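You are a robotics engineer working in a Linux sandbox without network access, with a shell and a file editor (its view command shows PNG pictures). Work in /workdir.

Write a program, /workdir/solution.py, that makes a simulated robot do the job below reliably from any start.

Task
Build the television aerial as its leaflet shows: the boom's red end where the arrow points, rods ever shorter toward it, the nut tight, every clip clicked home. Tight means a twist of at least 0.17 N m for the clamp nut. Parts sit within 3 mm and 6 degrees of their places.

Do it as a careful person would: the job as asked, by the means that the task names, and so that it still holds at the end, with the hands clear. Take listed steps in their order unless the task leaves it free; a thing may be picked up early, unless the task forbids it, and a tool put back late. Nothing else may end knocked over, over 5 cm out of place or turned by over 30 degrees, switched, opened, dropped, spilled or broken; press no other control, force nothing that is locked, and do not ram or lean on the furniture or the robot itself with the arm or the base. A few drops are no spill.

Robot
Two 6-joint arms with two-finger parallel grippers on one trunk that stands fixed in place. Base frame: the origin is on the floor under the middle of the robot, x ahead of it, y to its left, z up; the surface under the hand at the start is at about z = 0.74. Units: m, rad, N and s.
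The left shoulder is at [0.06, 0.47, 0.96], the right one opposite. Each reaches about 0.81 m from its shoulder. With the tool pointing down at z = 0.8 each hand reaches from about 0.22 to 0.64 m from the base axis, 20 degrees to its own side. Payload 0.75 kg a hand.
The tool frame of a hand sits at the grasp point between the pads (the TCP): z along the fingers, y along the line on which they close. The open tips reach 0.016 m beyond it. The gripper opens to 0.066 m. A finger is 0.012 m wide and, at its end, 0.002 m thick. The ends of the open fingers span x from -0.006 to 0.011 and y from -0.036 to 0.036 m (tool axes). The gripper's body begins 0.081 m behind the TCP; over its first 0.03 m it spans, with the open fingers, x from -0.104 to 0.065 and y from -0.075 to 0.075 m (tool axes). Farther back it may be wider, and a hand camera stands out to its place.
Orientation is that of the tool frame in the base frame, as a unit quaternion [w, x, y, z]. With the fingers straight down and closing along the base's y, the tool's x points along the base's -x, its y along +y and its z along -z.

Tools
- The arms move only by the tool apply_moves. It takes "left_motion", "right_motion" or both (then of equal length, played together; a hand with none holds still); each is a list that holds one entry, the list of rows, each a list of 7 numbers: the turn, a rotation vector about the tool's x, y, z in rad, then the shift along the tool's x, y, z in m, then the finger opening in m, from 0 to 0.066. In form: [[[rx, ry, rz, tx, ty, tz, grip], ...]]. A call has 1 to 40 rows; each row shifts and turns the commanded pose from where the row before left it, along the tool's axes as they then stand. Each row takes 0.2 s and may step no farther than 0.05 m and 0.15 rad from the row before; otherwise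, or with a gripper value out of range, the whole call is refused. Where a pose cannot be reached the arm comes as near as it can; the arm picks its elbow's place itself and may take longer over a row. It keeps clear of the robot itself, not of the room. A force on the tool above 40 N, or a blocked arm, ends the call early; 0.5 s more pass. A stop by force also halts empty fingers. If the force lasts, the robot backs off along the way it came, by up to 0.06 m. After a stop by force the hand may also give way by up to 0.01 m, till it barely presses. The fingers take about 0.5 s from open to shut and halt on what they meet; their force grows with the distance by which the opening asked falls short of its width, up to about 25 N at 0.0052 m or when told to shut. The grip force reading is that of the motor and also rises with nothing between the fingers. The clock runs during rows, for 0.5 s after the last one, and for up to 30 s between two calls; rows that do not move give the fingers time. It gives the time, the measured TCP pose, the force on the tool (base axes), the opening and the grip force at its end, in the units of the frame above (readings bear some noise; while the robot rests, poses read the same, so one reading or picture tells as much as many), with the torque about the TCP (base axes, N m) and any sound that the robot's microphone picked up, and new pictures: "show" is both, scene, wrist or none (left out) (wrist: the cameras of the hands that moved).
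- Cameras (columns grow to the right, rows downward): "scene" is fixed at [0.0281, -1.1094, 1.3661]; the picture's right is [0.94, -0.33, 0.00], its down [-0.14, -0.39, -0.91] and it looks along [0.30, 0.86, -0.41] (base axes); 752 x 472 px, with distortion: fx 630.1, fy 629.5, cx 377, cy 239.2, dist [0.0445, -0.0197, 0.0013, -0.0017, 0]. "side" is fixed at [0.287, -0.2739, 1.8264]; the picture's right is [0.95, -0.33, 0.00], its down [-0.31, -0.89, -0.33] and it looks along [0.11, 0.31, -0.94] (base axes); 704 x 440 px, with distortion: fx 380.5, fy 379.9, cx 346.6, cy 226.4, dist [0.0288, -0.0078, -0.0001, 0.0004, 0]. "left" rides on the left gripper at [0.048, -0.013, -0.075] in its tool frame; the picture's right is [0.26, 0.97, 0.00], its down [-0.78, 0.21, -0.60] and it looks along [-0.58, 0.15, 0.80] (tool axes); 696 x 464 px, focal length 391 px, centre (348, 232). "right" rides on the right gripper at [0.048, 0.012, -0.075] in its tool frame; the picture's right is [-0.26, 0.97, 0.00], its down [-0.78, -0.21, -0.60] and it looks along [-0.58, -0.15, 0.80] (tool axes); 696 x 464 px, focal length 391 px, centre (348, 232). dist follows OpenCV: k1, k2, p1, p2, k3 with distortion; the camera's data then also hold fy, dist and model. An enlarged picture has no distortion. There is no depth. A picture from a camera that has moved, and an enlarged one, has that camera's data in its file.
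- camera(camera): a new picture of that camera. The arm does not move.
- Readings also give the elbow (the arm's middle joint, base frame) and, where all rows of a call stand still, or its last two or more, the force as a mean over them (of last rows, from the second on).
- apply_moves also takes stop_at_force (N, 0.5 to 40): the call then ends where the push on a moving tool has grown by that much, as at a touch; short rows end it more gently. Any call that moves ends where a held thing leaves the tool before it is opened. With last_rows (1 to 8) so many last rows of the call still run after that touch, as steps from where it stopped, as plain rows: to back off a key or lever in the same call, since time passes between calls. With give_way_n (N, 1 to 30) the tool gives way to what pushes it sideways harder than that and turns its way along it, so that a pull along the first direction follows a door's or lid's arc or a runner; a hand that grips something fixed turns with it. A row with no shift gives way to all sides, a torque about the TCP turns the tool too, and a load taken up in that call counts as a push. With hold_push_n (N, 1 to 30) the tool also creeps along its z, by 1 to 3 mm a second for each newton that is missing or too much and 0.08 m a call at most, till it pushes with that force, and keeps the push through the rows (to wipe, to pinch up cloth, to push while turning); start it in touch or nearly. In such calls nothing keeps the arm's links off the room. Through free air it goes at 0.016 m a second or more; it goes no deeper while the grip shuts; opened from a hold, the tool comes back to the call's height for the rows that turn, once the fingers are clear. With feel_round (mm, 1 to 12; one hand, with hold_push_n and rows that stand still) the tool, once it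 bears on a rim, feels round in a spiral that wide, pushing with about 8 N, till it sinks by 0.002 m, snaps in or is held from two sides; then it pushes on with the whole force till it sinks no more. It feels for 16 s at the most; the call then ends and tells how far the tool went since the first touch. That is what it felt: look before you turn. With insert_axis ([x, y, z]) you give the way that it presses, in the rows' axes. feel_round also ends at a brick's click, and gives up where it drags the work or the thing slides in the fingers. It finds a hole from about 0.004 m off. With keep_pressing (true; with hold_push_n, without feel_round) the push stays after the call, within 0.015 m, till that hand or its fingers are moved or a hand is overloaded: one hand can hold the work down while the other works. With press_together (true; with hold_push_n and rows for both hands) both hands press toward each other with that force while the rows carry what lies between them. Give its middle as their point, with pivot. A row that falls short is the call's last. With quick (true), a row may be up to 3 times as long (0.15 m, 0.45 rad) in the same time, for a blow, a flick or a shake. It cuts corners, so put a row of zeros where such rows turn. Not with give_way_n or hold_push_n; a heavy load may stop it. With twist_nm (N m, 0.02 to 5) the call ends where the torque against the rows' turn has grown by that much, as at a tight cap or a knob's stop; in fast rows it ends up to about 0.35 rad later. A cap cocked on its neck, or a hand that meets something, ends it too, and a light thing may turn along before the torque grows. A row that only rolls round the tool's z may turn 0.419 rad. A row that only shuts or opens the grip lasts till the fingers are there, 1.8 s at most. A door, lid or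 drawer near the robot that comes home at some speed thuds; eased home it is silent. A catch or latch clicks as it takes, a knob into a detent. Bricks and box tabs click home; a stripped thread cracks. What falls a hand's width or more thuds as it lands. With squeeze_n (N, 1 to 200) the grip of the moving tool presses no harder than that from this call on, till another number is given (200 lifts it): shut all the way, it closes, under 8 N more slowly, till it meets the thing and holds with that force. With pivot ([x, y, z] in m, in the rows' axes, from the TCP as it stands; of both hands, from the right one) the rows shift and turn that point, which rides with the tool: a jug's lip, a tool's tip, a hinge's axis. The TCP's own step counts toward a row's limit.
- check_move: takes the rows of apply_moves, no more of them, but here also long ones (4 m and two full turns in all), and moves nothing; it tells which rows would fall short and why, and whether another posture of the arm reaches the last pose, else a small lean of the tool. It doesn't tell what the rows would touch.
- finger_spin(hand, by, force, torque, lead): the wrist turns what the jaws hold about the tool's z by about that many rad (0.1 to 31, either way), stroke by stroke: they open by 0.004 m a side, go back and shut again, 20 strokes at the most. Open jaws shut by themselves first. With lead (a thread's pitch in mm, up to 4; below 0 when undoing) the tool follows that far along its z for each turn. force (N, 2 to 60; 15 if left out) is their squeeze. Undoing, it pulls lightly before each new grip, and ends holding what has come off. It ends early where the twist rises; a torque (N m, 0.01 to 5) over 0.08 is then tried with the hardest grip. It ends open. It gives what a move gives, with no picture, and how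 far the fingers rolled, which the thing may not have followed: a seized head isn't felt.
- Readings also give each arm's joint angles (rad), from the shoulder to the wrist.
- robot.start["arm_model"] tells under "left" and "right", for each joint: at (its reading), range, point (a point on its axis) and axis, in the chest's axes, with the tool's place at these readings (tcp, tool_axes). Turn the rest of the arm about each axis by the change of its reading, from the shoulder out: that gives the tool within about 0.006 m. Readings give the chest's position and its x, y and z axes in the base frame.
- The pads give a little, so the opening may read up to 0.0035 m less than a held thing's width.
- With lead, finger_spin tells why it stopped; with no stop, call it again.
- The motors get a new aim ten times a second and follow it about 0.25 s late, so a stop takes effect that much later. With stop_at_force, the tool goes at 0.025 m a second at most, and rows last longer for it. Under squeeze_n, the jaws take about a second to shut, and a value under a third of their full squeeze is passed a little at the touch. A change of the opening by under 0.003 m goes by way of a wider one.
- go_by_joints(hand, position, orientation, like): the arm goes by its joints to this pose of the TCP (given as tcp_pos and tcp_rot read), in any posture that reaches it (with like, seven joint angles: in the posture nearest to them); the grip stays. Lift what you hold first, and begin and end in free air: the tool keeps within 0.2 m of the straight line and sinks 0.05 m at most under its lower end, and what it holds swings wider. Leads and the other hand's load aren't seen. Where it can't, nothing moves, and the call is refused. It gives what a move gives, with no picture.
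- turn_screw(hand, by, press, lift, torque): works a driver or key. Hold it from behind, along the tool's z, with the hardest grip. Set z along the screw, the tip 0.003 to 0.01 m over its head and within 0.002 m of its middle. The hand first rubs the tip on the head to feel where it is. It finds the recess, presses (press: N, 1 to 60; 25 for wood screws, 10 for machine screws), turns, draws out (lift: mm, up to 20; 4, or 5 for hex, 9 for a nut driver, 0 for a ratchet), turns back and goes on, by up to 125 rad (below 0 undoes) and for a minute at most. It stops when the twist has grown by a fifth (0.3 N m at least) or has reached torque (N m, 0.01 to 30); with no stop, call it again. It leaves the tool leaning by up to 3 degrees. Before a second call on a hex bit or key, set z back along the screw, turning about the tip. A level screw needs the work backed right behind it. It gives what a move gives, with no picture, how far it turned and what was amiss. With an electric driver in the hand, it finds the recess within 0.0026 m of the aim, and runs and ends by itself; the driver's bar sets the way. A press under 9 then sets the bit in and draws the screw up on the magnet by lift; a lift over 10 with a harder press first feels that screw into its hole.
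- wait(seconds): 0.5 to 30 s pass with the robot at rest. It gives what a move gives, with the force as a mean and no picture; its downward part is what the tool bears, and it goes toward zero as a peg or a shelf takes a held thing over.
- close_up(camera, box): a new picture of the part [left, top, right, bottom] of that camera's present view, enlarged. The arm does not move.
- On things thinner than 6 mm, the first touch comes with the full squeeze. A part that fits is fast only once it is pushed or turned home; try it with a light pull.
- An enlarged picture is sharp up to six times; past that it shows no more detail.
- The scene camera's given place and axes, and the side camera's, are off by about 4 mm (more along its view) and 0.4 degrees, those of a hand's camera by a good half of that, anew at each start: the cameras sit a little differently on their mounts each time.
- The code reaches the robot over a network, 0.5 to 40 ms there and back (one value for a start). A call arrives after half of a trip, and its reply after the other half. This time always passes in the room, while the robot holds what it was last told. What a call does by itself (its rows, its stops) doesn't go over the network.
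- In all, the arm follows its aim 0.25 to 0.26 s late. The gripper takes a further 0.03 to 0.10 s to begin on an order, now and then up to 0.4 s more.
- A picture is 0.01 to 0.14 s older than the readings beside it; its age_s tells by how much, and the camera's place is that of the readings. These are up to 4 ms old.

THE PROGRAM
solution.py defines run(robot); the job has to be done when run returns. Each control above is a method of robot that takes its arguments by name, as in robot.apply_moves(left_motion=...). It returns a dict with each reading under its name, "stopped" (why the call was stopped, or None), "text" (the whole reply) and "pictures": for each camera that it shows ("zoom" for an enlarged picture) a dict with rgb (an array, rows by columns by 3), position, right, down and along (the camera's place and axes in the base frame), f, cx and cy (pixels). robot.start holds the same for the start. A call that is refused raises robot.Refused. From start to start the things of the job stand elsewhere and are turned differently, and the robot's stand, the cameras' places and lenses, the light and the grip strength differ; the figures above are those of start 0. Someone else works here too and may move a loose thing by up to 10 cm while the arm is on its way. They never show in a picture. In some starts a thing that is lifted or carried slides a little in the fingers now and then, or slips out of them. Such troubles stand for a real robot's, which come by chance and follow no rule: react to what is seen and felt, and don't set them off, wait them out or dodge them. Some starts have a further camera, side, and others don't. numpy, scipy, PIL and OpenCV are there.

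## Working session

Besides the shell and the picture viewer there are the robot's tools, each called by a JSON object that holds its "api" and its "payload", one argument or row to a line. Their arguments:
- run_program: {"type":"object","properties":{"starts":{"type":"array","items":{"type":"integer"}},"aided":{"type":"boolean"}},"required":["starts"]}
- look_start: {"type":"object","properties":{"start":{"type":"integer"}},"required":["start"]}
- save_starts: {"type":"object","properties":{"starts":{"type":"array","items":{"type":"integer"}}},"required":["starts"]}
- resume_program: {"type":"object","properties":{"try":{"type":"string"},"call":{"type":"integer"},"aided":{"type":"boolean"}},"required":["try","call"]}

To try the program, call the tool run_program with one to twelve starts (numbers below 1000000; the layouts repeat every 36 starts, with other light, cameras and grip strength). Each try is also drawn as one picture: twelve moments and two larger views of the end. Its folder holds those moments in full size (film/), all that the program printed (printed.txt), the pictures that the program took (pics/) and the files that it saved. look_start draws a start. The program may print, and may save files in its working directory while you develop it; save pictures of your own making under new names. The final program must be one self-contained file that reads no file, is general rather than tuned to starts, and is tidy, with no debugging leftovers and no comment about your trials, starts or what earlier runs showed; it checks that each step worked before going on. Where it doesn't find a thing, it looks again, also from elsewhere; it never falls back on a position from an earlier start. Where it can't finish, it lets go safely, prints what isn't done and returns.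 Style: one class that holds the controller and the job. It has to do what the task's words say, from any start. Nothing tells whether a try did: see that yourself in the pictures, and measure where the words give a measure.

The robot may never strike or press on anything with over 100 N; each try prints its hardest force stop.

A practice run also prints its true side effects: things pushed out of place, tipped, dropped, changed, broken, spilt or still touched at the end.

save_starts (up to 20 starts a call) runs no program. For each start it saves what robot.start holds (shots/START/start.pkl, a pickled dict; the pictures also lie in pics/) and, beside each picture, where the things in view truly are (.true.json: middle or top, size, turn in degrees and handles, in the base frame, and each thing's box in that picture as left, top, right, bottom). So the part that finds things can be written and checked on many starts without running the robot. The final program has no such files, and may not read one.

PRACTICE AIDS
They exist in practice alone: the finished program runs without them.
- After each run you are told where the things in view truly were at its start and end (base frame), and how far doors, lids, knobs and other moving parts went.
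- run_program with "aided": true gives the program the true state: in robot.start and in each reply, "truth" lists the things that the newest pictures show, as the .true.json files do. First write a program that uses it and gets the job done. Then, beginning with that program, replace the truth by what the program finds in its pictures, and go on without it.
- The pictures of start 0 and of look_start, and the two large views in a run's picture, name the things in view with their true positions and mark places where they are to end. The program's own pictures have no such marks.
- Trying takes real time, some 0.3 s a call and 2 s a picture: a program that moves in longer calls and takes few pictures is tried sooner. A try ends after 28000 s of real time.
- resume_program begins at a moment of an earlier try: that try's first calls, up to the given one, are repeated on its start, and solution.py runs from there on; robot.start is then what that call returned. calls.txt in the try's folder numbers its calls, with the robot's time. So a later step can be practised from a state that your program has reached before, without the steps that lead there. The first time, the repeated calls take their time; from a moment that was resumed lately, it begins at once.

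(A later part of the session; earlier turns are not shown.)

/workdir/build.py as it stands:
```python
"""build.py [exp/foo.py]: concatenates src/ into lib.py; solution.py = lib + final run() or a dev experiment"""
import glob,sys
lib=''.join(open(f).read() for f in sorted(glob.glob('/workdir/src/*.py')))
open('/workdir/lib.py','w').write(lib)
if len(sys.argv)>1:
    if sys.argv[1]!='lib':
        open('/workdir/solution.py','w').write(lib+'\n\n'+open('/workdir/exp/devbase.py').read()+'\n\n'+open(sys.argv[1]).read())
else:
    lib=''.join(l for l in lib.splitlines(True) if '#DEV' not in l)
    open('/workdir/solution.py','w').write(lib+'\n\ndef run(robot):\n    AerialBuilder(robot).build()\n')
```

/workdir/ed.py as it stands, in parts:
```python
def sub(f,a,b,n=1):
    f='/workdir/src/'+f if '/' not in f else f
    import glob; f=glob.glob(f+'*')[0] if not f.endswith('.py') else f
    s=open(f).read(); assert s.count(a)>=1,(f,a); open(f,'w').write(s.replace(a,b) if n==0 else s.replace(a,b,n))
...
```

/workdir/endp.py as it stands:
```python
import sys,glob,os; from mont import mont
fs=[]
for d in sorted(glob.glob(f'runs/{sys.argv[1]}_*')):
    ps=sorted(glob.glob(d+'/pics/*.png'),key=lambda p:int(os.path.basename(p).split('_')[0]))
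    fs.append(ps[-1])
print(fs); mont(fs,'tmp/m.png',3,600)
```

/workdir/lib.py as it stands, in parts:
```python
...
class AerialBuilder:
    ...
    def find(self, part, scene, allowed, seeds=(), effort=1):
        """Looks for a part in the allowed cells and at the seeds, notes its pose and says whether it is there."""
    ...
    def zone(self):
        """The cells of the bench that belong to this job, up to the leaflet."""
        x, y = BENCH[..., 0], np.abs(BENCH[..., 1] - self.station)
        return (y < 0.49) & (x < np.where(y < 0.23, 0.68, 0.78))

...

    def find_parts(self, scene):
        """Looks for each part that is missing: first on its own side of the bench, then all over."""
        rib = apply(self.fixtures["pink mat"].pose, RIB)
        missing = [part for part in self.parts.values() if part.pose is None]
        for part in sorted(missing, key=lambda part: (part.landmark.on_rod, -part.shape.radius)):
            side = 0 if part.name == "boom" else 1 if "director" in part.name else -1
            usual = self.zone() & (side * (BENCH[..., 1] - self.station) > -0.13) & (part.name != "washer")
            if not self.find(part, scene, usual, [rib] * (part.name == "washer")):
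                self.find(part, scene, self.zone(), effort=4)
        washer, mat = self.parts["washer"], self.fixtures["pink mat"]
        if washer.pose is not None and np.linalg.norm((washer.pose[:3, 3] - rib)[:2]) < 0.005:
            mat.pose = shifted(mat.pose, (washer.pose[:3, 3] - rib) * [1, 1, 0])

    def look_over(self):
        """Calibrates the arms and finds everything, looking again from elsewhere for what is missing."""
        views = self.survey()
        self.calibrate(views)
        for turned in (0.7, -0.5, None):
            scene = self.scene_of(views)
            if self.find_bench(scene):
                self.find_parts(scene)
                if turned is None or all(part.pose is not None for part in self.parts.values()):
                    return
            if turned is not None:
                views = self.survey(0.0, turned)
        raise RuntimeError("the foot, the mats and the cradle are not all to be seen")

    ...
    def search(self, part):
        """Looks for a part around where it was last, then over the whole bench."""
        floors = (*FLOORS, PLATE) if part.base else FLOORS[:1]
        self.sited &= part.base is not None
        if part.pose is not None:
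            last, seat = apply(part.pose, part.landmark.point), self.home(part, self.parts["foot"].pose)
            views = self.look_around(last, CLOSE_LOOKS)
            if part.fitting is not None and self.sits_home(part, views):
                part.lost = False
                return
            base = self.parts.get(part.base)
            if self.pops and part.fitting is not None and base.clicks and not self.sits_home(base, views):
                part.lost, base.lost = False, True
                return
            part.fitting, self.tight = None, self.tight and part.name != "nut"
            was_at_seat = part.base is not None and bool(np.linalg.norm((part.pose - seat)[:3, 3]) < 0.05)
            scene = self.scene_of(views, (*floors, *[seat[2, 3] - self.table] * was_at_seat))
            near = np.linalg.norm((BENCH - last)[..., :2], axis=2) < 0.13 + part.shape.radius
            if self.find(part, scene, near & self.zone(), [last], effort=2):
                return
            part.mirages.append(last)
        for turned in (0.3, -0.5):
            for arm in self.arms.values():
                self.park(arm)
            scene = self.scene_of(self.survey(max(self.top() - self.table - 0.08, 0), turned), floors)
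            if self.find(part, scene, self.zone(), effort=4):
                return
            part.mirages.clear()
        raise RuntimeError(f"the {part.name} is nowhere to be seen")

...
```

View /workdir/tmp/m.png

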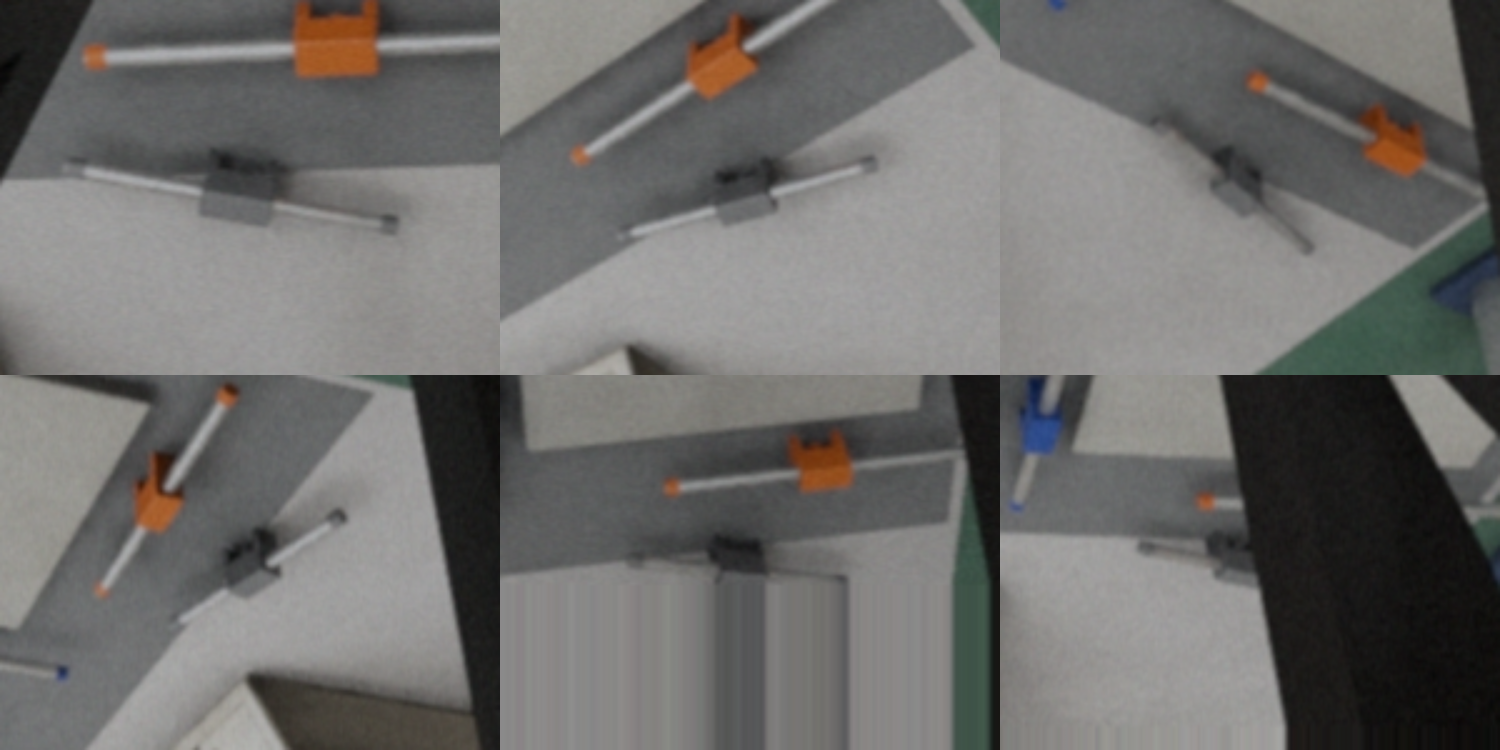

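View /workdir/tmp/plan.png

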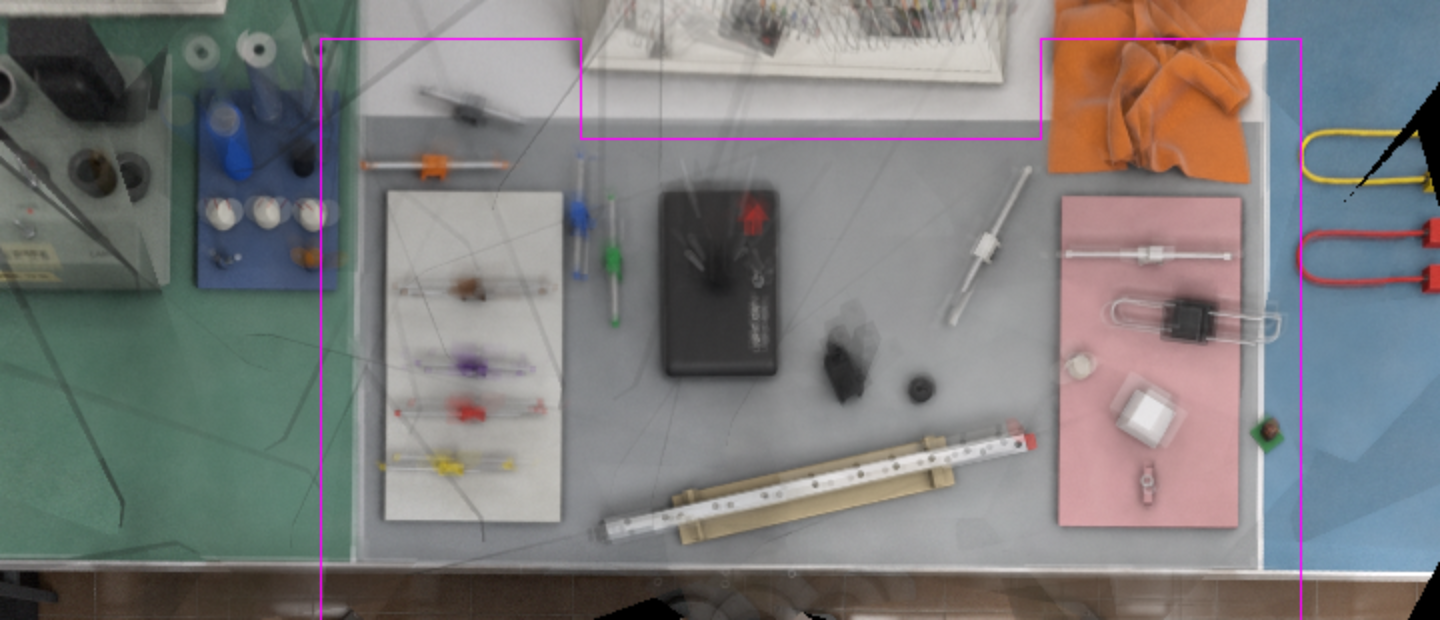

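```bash
cd /workdir && cat tspot.py; cat tall.sh; ls -d runs/*/views | wc -l; ls -d runs/*/states | sed 's/runs\///; s/\/states//' | tr '\n' ' '; ls runs/053_start69/states | sort -n | head -5; cat exp/devbase.py | head -80
```

```text
"""crops of a world point in all views: tspot.py RUN x y z r lo hi"""
from off import *
B=builder(sys.argv[1]); c=np.array(list(map(float,sys.argv[2:5]))); R=float(sys.argv[5]); ims=[]
for n in range(int(sys.argv[6]),min(int(sys.argv[7]),len(glob.glob(B.run+'/views/*.png')))):
    v=load(B,n); px=B.project(v,c); d=(c-v.camera[:3,3])@v.camera[:3,2]
    if d>0 and 5<px[0]<690 and 5<px[1]<459 and B.free_mask(v)[int(px[1]),int(px[0])]:
        r=int(R*v.f/d); im=cv2.getRectSubPix(v.rgb[...,::-1].copy(),(2*r,2*r),(float(px[0]),float(px[1]))); im=cv2.resize(im,(200,200),interpolation=cv2.INTER_CUBIC)
        cv2.putText(im,f'v{n} c{pickle.load(open(f"{B.run}/views/{n:03d}.pkl","rb"))["call"]}',(4,16),0,.5,(0,255,255),1); ims.append(im)
print(len(ims)); mont(ims[::len(ims)//36+1],'tmp/m.png',7,200)
export OMP_NUM_THREADS=1; python3 build.py lib
(python3 tfind.py 1 2 3 4 5 6 7 8 9 10 > tmp/a.txt 2>&1 &  python3 tfind.py 11 12 13 14 15 16 17 18 19 > tmp/b.txt 2>&1; wait); cat tmp/a.txt tmp/b.txt | cut -c1-150
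139
013_start0 014_start0 015_start0 016_start0 017_start0 018_start1 018_start10 018_start11 018_start12 018_start13 018_start14 018_start15 018_start3 018_start5 018_start6 018_start7 018_start8 019_start0 020_start0 021_start0 022_start0 023_start0 024_start0 025_start0 026_start0 027_start0 028_start0 029_start0 030_start0 031_start0 032_start0 033_start10 033_start12 033_start16 033_start17 033_start18 033_start19 033_start2 033_start4 033_start6 033_start7 033_start8 033_start9 034_start0 034_start13 034_start17 034_start2 035_start13 036_start0 036_start1 036_start11 036_start14 036_start17 036_start2 036_start5 036_start6 037_start0 038_start1 038_start11 038_start14 038_start17 038_start2 038_start3 038_start5 038_start6 041_start14 042_start17 044_start10 044_start11 044_start12 044_start14 044_start4 044_start7 044_start8 044_start9 045_start15 045_start16 045_start18 045_start19 045_start40 045_start5 045_start6 045_start8 046_start10 046_start40 046_start43 046_start45 046_start47 046_start48 046_start50 046_start6 047_start40 048_start36 048_start37 048_start38 048_start39 048_start41 048_start49 048_start51 048_start53 049_start53 050_start20 050_start21 050_start22 050_start23 050_start24 050_start25 050_start26 050_start27 051_start28 051_start29 051_start30 051_start31 051_start32 051_start56 051_start60 051_start63 052_start33 052_start34 052_start35 052_start42 052_start44 052_start46 052_start52 052_start54 053_start55 053_start69 053_start70 053_start72 053_start73 053_start74 053_start75 053_start76 15.pkl
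29.pkl
41.pkl
53.pkl
65.pkl
import fcntl, gc, ctypes, resource, pickle, time, os, traceback
np.set_printoptions(precision=1, suppress=True, linewidth=220)
MUTABLE = ('pose', 'fitting', 'source', 'lost', 'shifts', 'spoiled', 'mirages')
MAXT, MAXREAL = 12, 2700
class Enough(Exception): pass
class Dev(AerialBuilder):
    def __init__(self, robot, state=None):
        self.logf = open('log.txt', 'w'); self.nview = 0; self.t0 = time.time(); self.truth = {}; self.nfit = 0; self.restored = state is not None
        for d in ('views', 'fits', 'states'): os.makedirs(d, exist_ok=True)
        if state is None: return super().__init__(robot)
        self.robot = robot; self.pops = 0; self.refitted = None; self.sited, self.sound, self.loose_place, self.clicks = False, None, np.zeros(3), 0; self.parts = make_parts()
        S = pickle.load(open(state, 'rb')); self.fixtures = make_fixtures()
        for n, d in S.pop('parts').items(): vars(self.parts[n]).update(d)
        for n, p in S.pop('fixtures').items(): self.fixtures[n].pose = p
        S.setdefault('loose_place', S.pop('pop_place', np.zeros(3))); vars(self).update(S)
        for a in self.arms.values(): a.held = self.parts[a.held] if a.held else None
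        self.read(robot.start)
    def calibrate(self, views):
        self.lock = open('/tmp/aerial_lock%d' % (os.getpid() // 3 % 2), 'a'); fcntl.flock(self.lock, fcntl.LOCK_EX)
        super().calibrate(views)
    def look_over(self):
        if not self.restored:
            try: super().look_over()
            finally: self.found = None; gc.collect(); ctypes.CDLL('libc.so.6').malloc_trim(0); self.lock.close()
            self.say('MISSING', [n for n, p in self.parts.items() if p.pose is None])
    def save(self, tag=''):
        S = {k: getattr(self, k) for k in ('table', 'station', 'tight', 'sited', 'sound', 'loose_place', 'clicks', 'pops')}
        S['arms'] = {h: Record(**{**vars(a), 'held': a.held.name if a.held else None}) for h, a in self.arms.items()}
        S['parts'] = {n: {k: getattr(p, k) for k in MUTABLE} for n, p in self.parts.items()}
        S['fixtures'] = {n: f.pose for n, f in self.fixtures.items()}
        pickle.dump(S, open('states/%d.pkl' % self.robot._n, 'wb')); pickle.dump(S, open('state.pkl', 'wb')); self.say('SAVED', tag, 'real', int(time.time() - self.t0), 'cpu', int(time.process_time()), 'MB', resource.getrusage(0).ru_maxrss // 1024)
    def seat(self, part, plan):
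        super().seat(part, plan); self.say('DONE', part.name)
    troubles = 0
    def say(self, *a):
        self.say0(*a)
        if a[0] == 'TROUBLE': self.troubles += 1
        if a[0] == 'SAVED' and a[1] != 'end' and (self.troubles >= MAXT or time.time() - self.t0 > MAXREAL): raise Enough()
    def say0(self, *a):
        print('[%s c%d]' % (self.reply.get('time_s'), self.robot._n), *[('%.3g' % x if isinstance(x, float) else x) for x in a], file=self.logf, flush=True)
    def fit(self, shape, pose, views, weight, around=(), reaches=(9, 5, 3), slack=VIEW_SLACK):
        found = super().fit(shape, pose, views, weight, around, reaches, slack)
        found.last = (pose, [getattr(v, 'n', -1) for v in views], weight, reaches, slack)
        return found
    def note(self, what, part, found, step):
        pickle.dump((what, part.name, {n: (p.pose, p.fitting) for n, p in self.parts.items()}, found.last, found), open('fits/%d.pkl' % self.nfit, 'wb'))
        self.say(' f%d' % self.nfit, what, part.name, 'v', found.last[1][-2:], '%.2f of %d' % (found.met[-1] / (found.shown[-1] + 8) if what != 'find' else found.score, found.shown[-1]), step * 1e3); self.nfit += 1
    def read(self, reply):
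        super().read(reply)
        with open('readings.txt', 'a') as f:
            for h, a in self.arms.items():
                if not a.parked: print('c%d' % self.robot._n, reply['time_s'], h[0], a.tool[:3, 3] * 1e3, 'F', np.array(reply[h + '_ft_force']), 'T', np.array(reply[h + '_wrist_torque']) * 100, 'q', np.degrees(a.joints), 'w %.1f %.0f' % (a.width * 1e3, reply[h + '_finger_force']), file=f)
        for t in reply.get('truth', []): self.truth[t['name']] = t
        extra = [l for l in reply['text'].split('\n') if not l.startswith(('left_', 'right_', 'time_s', 'chest', 'stops so far')) and 'joints allow' not in l]
        if extra or reply['stopped']: self.say('   ROBOT', extra or reply['stopped'])
    def view_of(self, arm, picture):
        v = super().view_of(arm, picture); v.n = self.nview; self.nview += 1
        cv2.imwrite('views/%03d.png' % v.n, v.rgb[..., ::-1], [cv2.IMWRITE_PNG_COMPRESSION, 1])
        pickle.dump(dict(hand=arm.hand, joints=v.joints, width=v.width, f=v.f, centre=v.centre, call=self.robot._n), open('views/%03d.pkl' % v.n, 'wb'))
        return v
def at(x, y, z, d): return frame([x, y, z], turn(Z * np.radians(d)))
def whole(robot, state=None):
    B = Dev(robot, state)
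    try: B.build()
    except Enough: print('ABORT')
    except Exception: B.say(traceback.format_exc()); print('CRASH')
    B.save('end'); print('troubles', B.troubles)
```

View /workdir/tmp/m.png

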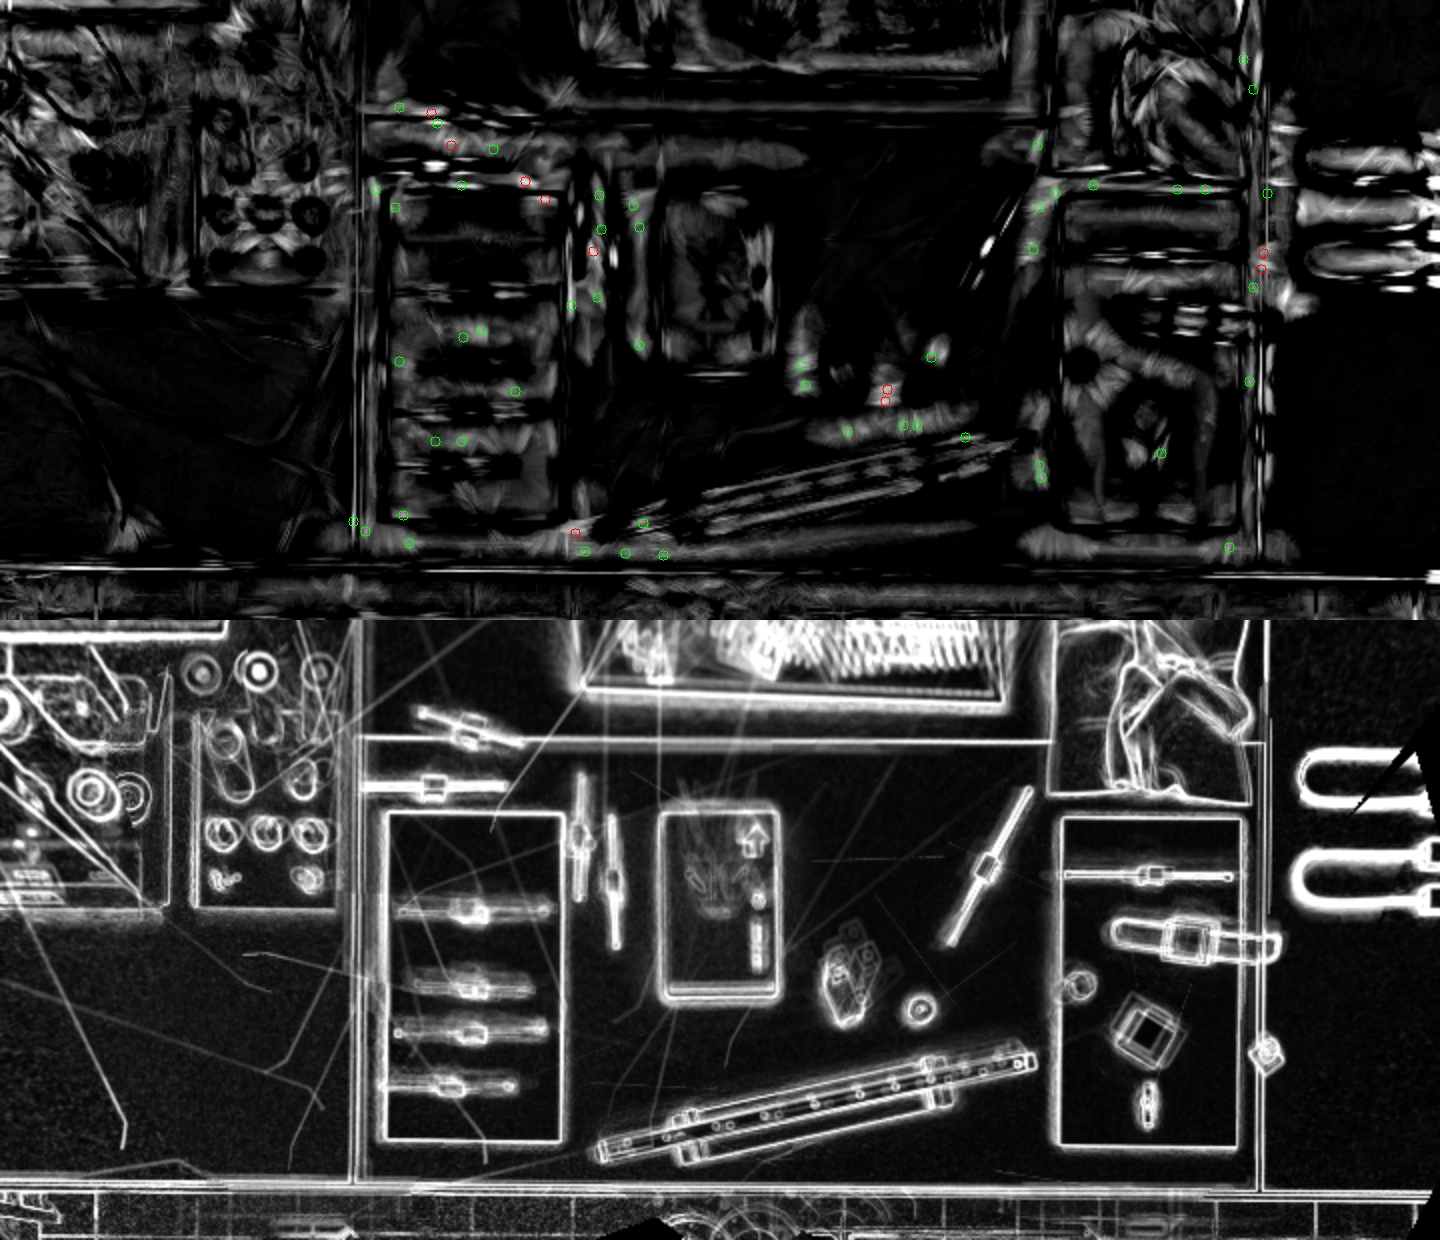

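```bash
cd /workdir && cat > tmp/e77.py <<'E'
from ed import *
sub('57','''    def find_parts(self, scene):
        """Looks for each part that is missing: first on its own side of the bench, then all over."""''','''    def find_parts(self, scene, effort):
        """Looks for each part that is missing: first on its own side of the bench, then all over with this effort."""''')
sub('57','''                self.find(part, scene, self.zone(), effort=4)
        washer''','''                self.find(part, scene, self.zone(), effort=effort)
        washer''')
sub('57','''looking again from elsewhere for what is missing."""''','''looking again, harder and from elsewhere, for what is missing."""''')
sub('57','''        for turned in (0.7, -0.5, None):''','''        for effort, turned in ((4, 0.7), (16, -0.5), (64, None)):''')
sub('57','''self.find_parts(scene)''','''self.find_parts(scene, effort)''')
sub('58','''        for turned in (0.3, -0.5):''','''        for effort, turned in ((4, 0.3), (64, -0.5)):''')
sub('58','''self.zone(), effort=4):''','''self.zone(), effort=effort):''')
E
cat ed.py; grep -n "def find_parts\|def look_over\|def search" src/*.py
```

```text
def sub(f,a,b,n=1):
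    f='/workdir/src/'+f if '/' not in f else f
    import glob; f=glob.glob(f+'*')[0] if not f.endswith('.py') else f
    s=open(f).read(); assert s.count(a)>=1,(f,a); open(f,'w').write(s.replace(a,b) if n==0 else s.replace(a,b,n))
def between(f,a,b,new):
    import glob; f=glob.glob('/workdir/src/'+f+'*')[0]; s=open(f).read(); i=s.index(a); j=s.index(b,i) if b else len(s)
    open(f,'w').write(s[:i]+new+s[j:])
src/58_search.py:21:    def find_parts(self, scene):
src/58_search.py:34:    def look_over(self):
src/58_search.py:60:    def search(self, part):
```

{"api": "run_program", "payload": {
  "starts": [98,65,66,67,68,71]
}}

```text
start 98: the program ran to its end; ended at 1078 s after 563 calls; force stops 0; side effects: none; picture: runs/057_start98/film.png
truly, at the start (base frame, m): aerial foot middle [0.53, 0.002, 0.784], turned 1.0 degrees; aerial boom middle [0.33, -0.096, 0.763], turned -77.0 degrees; washer middle [0.335, -0.428, 0.757], turned -90.0 degrees; balun board middle [0.391, -0.548, 0.748], turned -52.0 degrees; clamp nut middle [0.429, -0.2, 0.748], turned 45.0 degrees; gain knob middle [0.453, -0.358, 0.756], turned -155.0 degrees; brown director middle [0.52, 0.248, 0.758], turned 0.0 degrees; red director middle [0.4, 0.248, 0.758], turned 0.0 degrees; orange director middle [0.645, 0.29, 0.75], turned 1.0 degrees; yellow director middle [0.347, 0.269, 0.758], turned 178.0 degrees; green director middle [0.552, 0.108, 0.75], turned 92.0 degrees; blue director middle [0.595, 0.142, 0.75], turned 88.0 degrees; purple director middle [0.445, 0.247, 0.758], turned -3.0 degrees; grey director middle [0.703, 0.253, 0.75], turned -17.0 degrees; folded dipole middle [0.5, -0.471, 0.758], turned -7.0 degrees; dipole cover middle [0.401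, -0.424, 0.758], turned 149.0 degrees
truly, at the end (base frame, m): aerial foot middle [0.45, -0.096, 0.784], turned 90.0 degrees; aerial boom middle [0.45, -0.093, 0.807], turned 90.0 degrees; balun board middle [0.45, -0.233, 0.827], turned -90.0 degrees; clamp nut middle [0.45, -0.096, 0.824], turned 55.0 degrees; gain knob middle [0.49, -0.096, 0.773], turned 75.0 degrees; brown director middle [0.451, -0.188, 0.817], turned -90.0 degrees; red director middle [0.45, -0.143, 0.817], turned 90.0 degrees; orange director middle [0.45, -0.054, 0.817], turned -90.0 degrees; yellow director middle [0.45, -0.021, 0.817], turned 90.0 degrees; green director middle [0.45, 0.012, 0.817], turned 90.0 degrees; blue director middle [0.45, 0.045, 0.817], turned 90.0 degrees; purple director middle [0.45, 0.078, 0.817], turned -90.0 degrees; grey director middle [0.45, 0.111, 0.817], turned -90.0 degrees; folded dipole middle [0.451, -0.234, 0.816], turned 90.0 degrees; dipole cover middle [0.451, -0.234, 0.83], turned 90.0 degrees; reflector bracket middle [0.451, -0.291, 0.842], turned 91.0 degrees
The aerial is built.

start 65: the program ran to its end; ended at 1096 s after 626 calls; force stops 0; side effects: none; picture: runs/057_start65/film.png
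truly, at the start (base frame, m): aerial foot middle [0.486, -0.065, 0.784], turned -104.0 degrees; aerial boom middle [0.31, -0.1, 0.763], turned -95.0 degrees; washer middle [0.339, -0.458, 0.757], turned -88.0 degrees; balun board middle [0.43, -0.404, 0.756], turned 133.0 degrees; clamp nut middle [0.45, -0.28, 0.748], turned 43.0 degrees; gain knob middle [0.506, -0.24, 0.748], turned -137.0 degrees; brown director middle [0.691, 0.197, 0.75], turned -161.0 degrees; red director middle [0.4, 0.248, 0.758], turned 0.0 degrees; orange director middle [0.6, 0.248, 0.758], turned 0.0 degrees; yellow director middle [0.32, 0.248, 0.758], turned 0.0 degrees; green director middle [0.458, 0.316, 0.758], turned 25.0 degrees; blue director middle [0.623, 0.085, 0.75], turned -14.0 degrees; purple director middle [0.36, 0.248, 0.758], turned 0.0 degrees; grey director middle [0.482, 0.089, 0.75], turned 108.0 degrees; folded dipole middle [0.446, -0.531, 0.758], turned 86.0 degrees; dipole cover middle [0.381, -0.302, 0.75], turned 13.0 degrees
truly, at the end (base frame, m): aerial foot middle [0.41, -0.072, 0.784], turned 85.0 degrees; aerial boom middle [0.41, -0.069, 0.807], turned 85.0 degrees; balun board middle [0.399, -0.209, 0.827], turned -95.0 degrees; clamp nut middle [0.41, -0.072, 0.824], turned 119.0 degrees; gain knob middle [0.45, -0.075, 0.773], turned -109.0 degrees; brown director middle [0.402, -0.164, 0.817], turned -95.0 degrees; red director middle [0.406, -0.119, 0.817], turned -95.0 degrees; orange director middle [0.413, -0.03, 0.817], turned 85.0 degrees; yellow director middle [0.416, 0.003, 0.817], turned -95.0 degrees; green director middle [0.419, 0.035, 0.817], turned -95.0 degrees; blue director middle [0.422, 0.068, 0.817], turned -95.0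 degrees; purple director middle [0.424, 0.101, 0.817], turned -95.0 degrees; grey director middle [0.427, 0.134, 0.817], turned 85.0 degrees; folded dipole middle [0.398, -0.21, 0.816], turned 85.0 degrees; dipole cover middle [0.398, -0.21, 0.83], turned 85.0 degrees; reflector bracket middle [0.394, -0.267, 0.842], turned 85.0 degrees
The aerial is built.

start 66: the program ran to its end; ended at 1103 s after 607 calls; force stops 0; side effects: none; picture: runs/057_start66/film.png
truly, at the start (base frame, m): aerial foot middle [0.493, -0.045, 0.784], turned 92.0 degrees; aerial boom middle [0.321, -0.041, 0.763], turned -89.0 degrees; washer middle [0.341, -0.376, 0.757], turned -89.0 degrees; balun board middle [0.4, -0.25, 0.748], turned 8.0 degrees; clamp nut middle [0.424, -0.204, 0.748], turned -72.0 degrees; gain knob middle [0.617, -0.497, 0.748], turned 11.0 degrees; brown director middle [0.502, 0.212, 0.757], turned 3.0 degrees; red director middle [0.462, 0.334, 0.758], turned -91.0 degrees; orange director middle [0.583, 0.124, 0.75], turned -40.0 degrees; yellow director middle [0.32, 0.298, 0.758], turned 0.0 degrees; green director middle [0.668, 0.317, 0.75], turned -75.0 degrees; blue director middle [0.56, 0.298, 0.758], turned 0.0 degrees; purple director middle [0.378, 0.081, 0.75], turned 8.0 degrees; grey director middle [0.363, 0.222, 0.758], turned -175.0 degrees; folded dipole middle [0.506, -0.374, 0.758], turned 1.0 degrees; dipole cover middle [0.422, -0.437, 0.758], turned -89.0 degrees
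truly, at the end (base frame, m): aerial foot middle [0.425, -0.094, 0.784], turned 90.0 degrees; aerial boom middle [0.425, -0.091, 0.807], turned 90.0 degrees; balun board middle [0.427, -0.232, 0.827], turned -90.0 degrees; clamp nut middle [0.425, -0.094, 0.824], turned -101.0 degrees; gain knob middle [0.465, -0.094, 0.773], turned 33.0 degrees; brown director middle [0.426, -0.186, 0.817], turned 91.0 degrees; red director middle [0.425, -0.141, 0.817], turned -90.0 degrees; orange director middle [0.425, -0.052, 0.817], turned 90.0 degrees; yellow director middle [0.425, -0.019, 0.817], turned -90.0 degrees; green director middle [0.424, 0.014, 0.817], turned -89.0 degrees; blue director middle [0.424, 0.047, 0.817], turned 91.0 degrees; purple director middle [0.424, 0.08, 0.817], turned 90.0 degrees; grey director middle [0.424, 0.113, 0.817], turned 90.0 degrees; folded dipole middle [0.426, -0.232, 0.816], turned 91.0 degrees; dipole cover middle [0.426, -0.232, 0.83], turned 90.0 degrees; reflector bracket middle [0.426, -0.289, 0.842], turned 90.0 degrees
The aerial is built.

start 67: the program ran to its end; ended at 1254 s after 646 calls; force stops 0; side effects: none; picture: runs/057_start67/film.png
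truly, at the start (base frame, m): aerial foot middle [0.567, -0.058, 0.784], turned -78.0 degrees; aerial boom middle [0.311, -0.047, 0.763], turned -91.0 degrees; washer middle [0.335, -0.378, 0.757], turned -90.0 degrees; balun board middle [0.412, -0.496, 0.748], turned -16.0 degrees; clamp nut middle [0.348, -0.446, 0.756], turned 159.0 degrees; gain knob middle [0.38, -0.159, 0.748], turned 38.0 degrees; brown director middle [0.531, 0.32, 0.758], turned -28.0 degrees; red director middle [0.4, 0.292, 0.758], turned 3.0 degrees; orange director middle [0.599, 0.303, 0.758], turned 3.0 degrees; yellow director middle [0.409, 0.008, 0.75], turned 14.0 degrees; green director middle [0.575, 0.126, 0.75], turned 104.0 degrees; blue director middle [0.669, 0.248, 0.75], turned -6.0 degrees; purple director middle [0.36, 0.29, 0.758], turned 3.0 degrees; grey director middle [0.445, 0.364, 0.758], turned -169.0 degrees; folded dipole middle [0.442, -0.322, 0.758], turned -71.0 degrees; dipole cover middle [0.478, -0.459, 0.758], turned 176.0 degrees
truly, at the end (base frame, m): aerial foot middle [0.44, -0.079, 0.784], turned 90.0 degrees; aerial boom middle [0.44, -0.076, 0.807], turned 90.0 degrees; balun board middle [0.438, -0.217, 0.827], turned -90.0 degrees; clamp nut middle [0.44, -0.079, 0.824], turned -42.0 degrees; gain knob middle [0.48, -0.079, 0.773], turned 10.0 degrees; brown director middle [0.439, -0.171, 0.817], turned -90.0 degrees; red director middle [0.439, -0.126, 0.817], turned -90.0 degrees; orange director middle [0.44, -0.037, 0.817], turned -90.0 degrees; yellow director middle [0.44, -0.004, 0.817], turned -90.0 degrees; green director middle [0.44, 0.029, 0.817], turned 90.0 degrees; blue director middle [0.44, 0.062, 0.817], turned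 -90.0 degrees; purple director middle [0.441, 0.095, 0.817], turned -90.0 degrees; grey director middle [0.441, 0.128, 0.817], turned -90.0 degrees; folded dipole middle [0.439, -0.217, 0.816], turned 90.0 degrees; dipole cover middle [0.439, -0.217, 0.83], turned 89.0 degrees; reflector bracket middle [0.438, -0.274, 0.842], turned 89.0 degrees
Trouble: the foot is not where it was
Trouble: the blue director has slipped out of the fingers
Trouble: the arm was stopped: stopped in row 2 (left hand): the held thing left the tool; the commanded pose is now the measured one
Trouble: the grey director lies another way round
The aerial is built.

start 68: the program ran to its end; ended at 1139 s after 627 calls; force stops 0; side effects: none; picture: runs/057_start68/film.png
truly, at the start (base frame, m): aerial foot middle [0.561, -0.141, 0.784], turned -22.0 degrees; aerial boom middle [0.343, -0.255, 0.764], turned 91.0 degrees; washer middle [0.335, -0.428, 0.757], turned -90.0 degrees; balun board middle [0.476, -0.263, 0.748], turned 155.0 degrees; clamp nut middle [0.391, -0.243, 0.748], turned -158.0 degrees; gain knob middle [0.286, -0.333, 0.752], turned 174.0 degrees; brown director middle [0.517, 0.239, 0.758], turned -5.0 degrees; red director middle [0.416, 0.169, 0.758], turned 17.0 degrees; orange director middle [0.592, 0.072, 0.75], turned 80.0 degrees; yellow director middle [0.318, 0.255, 0.758], turned -5.0 degrees; green director middle [0.455, 0.016, 0.75], turned -93.0 degrees; blue director middle [0.663, 0.208, 0.75], turned 4.0 degrees; purple director middle [0.404, 0.331, 0.758], turned 74.0 degrees; grey director middle [0.618, 0.212, 0.758], turned -172.0 degrees; folded dipole middle [0.455, -0.417, 0.758], turned 81.0 degrees;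 dipole cover middle [0.319, -0.536, 0.755], turned 68.0 degrees
truly, at the end (base frame, m): aerial foot middle [0.427, -0.115, 0.784], turned 89.0 degrees; aerial boom middle [0.427, -0.113, 0.807], turned 89.0 degrees; balun board middle [0.426, -0.253, 0.827], turned 89.0 degrees; clamp nut middle [0.427, -0.115, 0.824], turned -116.0 degrees; gain knob middle [0.467, -0.116, 0.773], turned 123.0 degrees; brown director middle [0.426, -0.208, 0.817], turned -90.0 degrees; red director middle [0.426, -0.163, 0.817], turned -91.0 degrees; orange director middle [0.427, -0.074, 0.817], turned 90.0 degrees; yellow director middle [0.428, -0.041, 0.817], turned -91.0 degrees; green director middle [0.428, -0.008, 0.817], turned -91.0 degrees; blue director middle [0.429, 0.025, 0.817], turned -91.0 degrees; purple director middle [0.429, 0.058, 0.817], turned -91.0 degrees; grey director middle [0.429, 0.091, 0.817], turned -90.0 degrees; folded dipole middle [0.425, -0.254, 0.816], turned 89.0 degrees; dipole cover middle [0.425, -0.254, 0.83], turned 89.0 degrees; reflector bracket middle [0.425, -0.311, 0.842], turned 89.0 degrees
Trouble: the foot is not where it was
The aerial is built.

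start 71: the program ran to its end; ended at 1125 s after 597 calls; force stops 0; side effects: none; picture: runs/057_start71/film.png
truly, at the start (base frame, m): aerial foot middle [0.514, -0.011, 0.784], turned -1.0 degrees; aerial boom middle [0.33, 0.007, 0.763], turned -90.0 degrees; washer middle [0.335, -0.328, 0.757], turned -90.0 degrees; balun board middle [0.496, -0.111, 0.748], turned 179.0 degrees; clamp nut middle [0.392, -0.019, 0.748], turned 14.0 degrees; gain knob middle [0.284, -0.182, 0.748], turned -1.0 degrees; brown director middle [0.477, 0.398, 0.758], turned 26.0 degrees; red director middle [0.497, 0.188, 0.75], turned -73.0 degrees; orange director middle [0.6, 0.348, 0.758], turned 0.0 degrees; yellow director middle [0.32, 0.348, 0.758], turned 0.0 degrees; green director middle [0.55, 0.118, 0.75], turned -88.0 degrees; blue director middle [0.672, 0.398, 0.75], turned -11.0 degrees; purple director middle [0.401, 0.386, 0.758], turned -3.0 degrees; grey director middle [0.64, 0.203, 0.75], turned -46.0 degrees; folded dipole middle [0.492, -0.393, 0.758], turned 19.0 degrees; dipole cover middle [0.398, -0.122, 0.75], turned 83.0 degrees
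truly, at the end (base frame, m): aerial foot middle [0.431, -0.112, 0.784], turned 89.0 degrees; aerial boom middle [0.43, -0.109, 0.807], turned 89.0 degrees; balun board middle [0.429, -0.25, 0.827], turned -90.0 degrees; clamp nut middle [0.431, -0.112, 0.824], turned 145.0 degrees; brown director middle [0.429, -0.204, 0.817], turned 89.0 degrees; red director middle [0.43, -0.159, 0.817], turned 89.0 degrees; orange director middle [0.431, -0.07, 0.817], turned -90.0 degrees; yellow director middle [0.432, -0.037, 0.817], turned -91.0 degrees; green director middle [0.432, -0.004, 0.817], turned -90.0 degrees; blue director middle [0.432, 0.029, 0.817], turned -91.0 degrees; purple director middle [0.433, 0.062, 0.817], turned -91.0 degrees; grey director middle [0.433, 0.095, 0.817], turned 89.0 degrees; folded dipole middle [0.428, -0.25, 0.816], turned 90.0 degrees; dipole cover middle [0.428, -0.25, 0.83], turned 89.0 degrees; reflector bracket middle [0.428, -0.307, 0.842], turned 89.0 degrees; reflector rod middle [0.427, -0.324, 0.843], turned 89.0 degrees
The aerial is built.
```

```bash
cd /workdir; python3 endp.py 057
```

```text
['runs/057_start65/pics/676_right.png', 'runs/057_start66/pics/657_right.png', 'runs/057_start67/pics/700_right.png', 'runs/057_start68/pics/678_right.png', 'runs/057_start71/pics/646_right.png', 'runs/057_start98/pics/612_right.png']
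```

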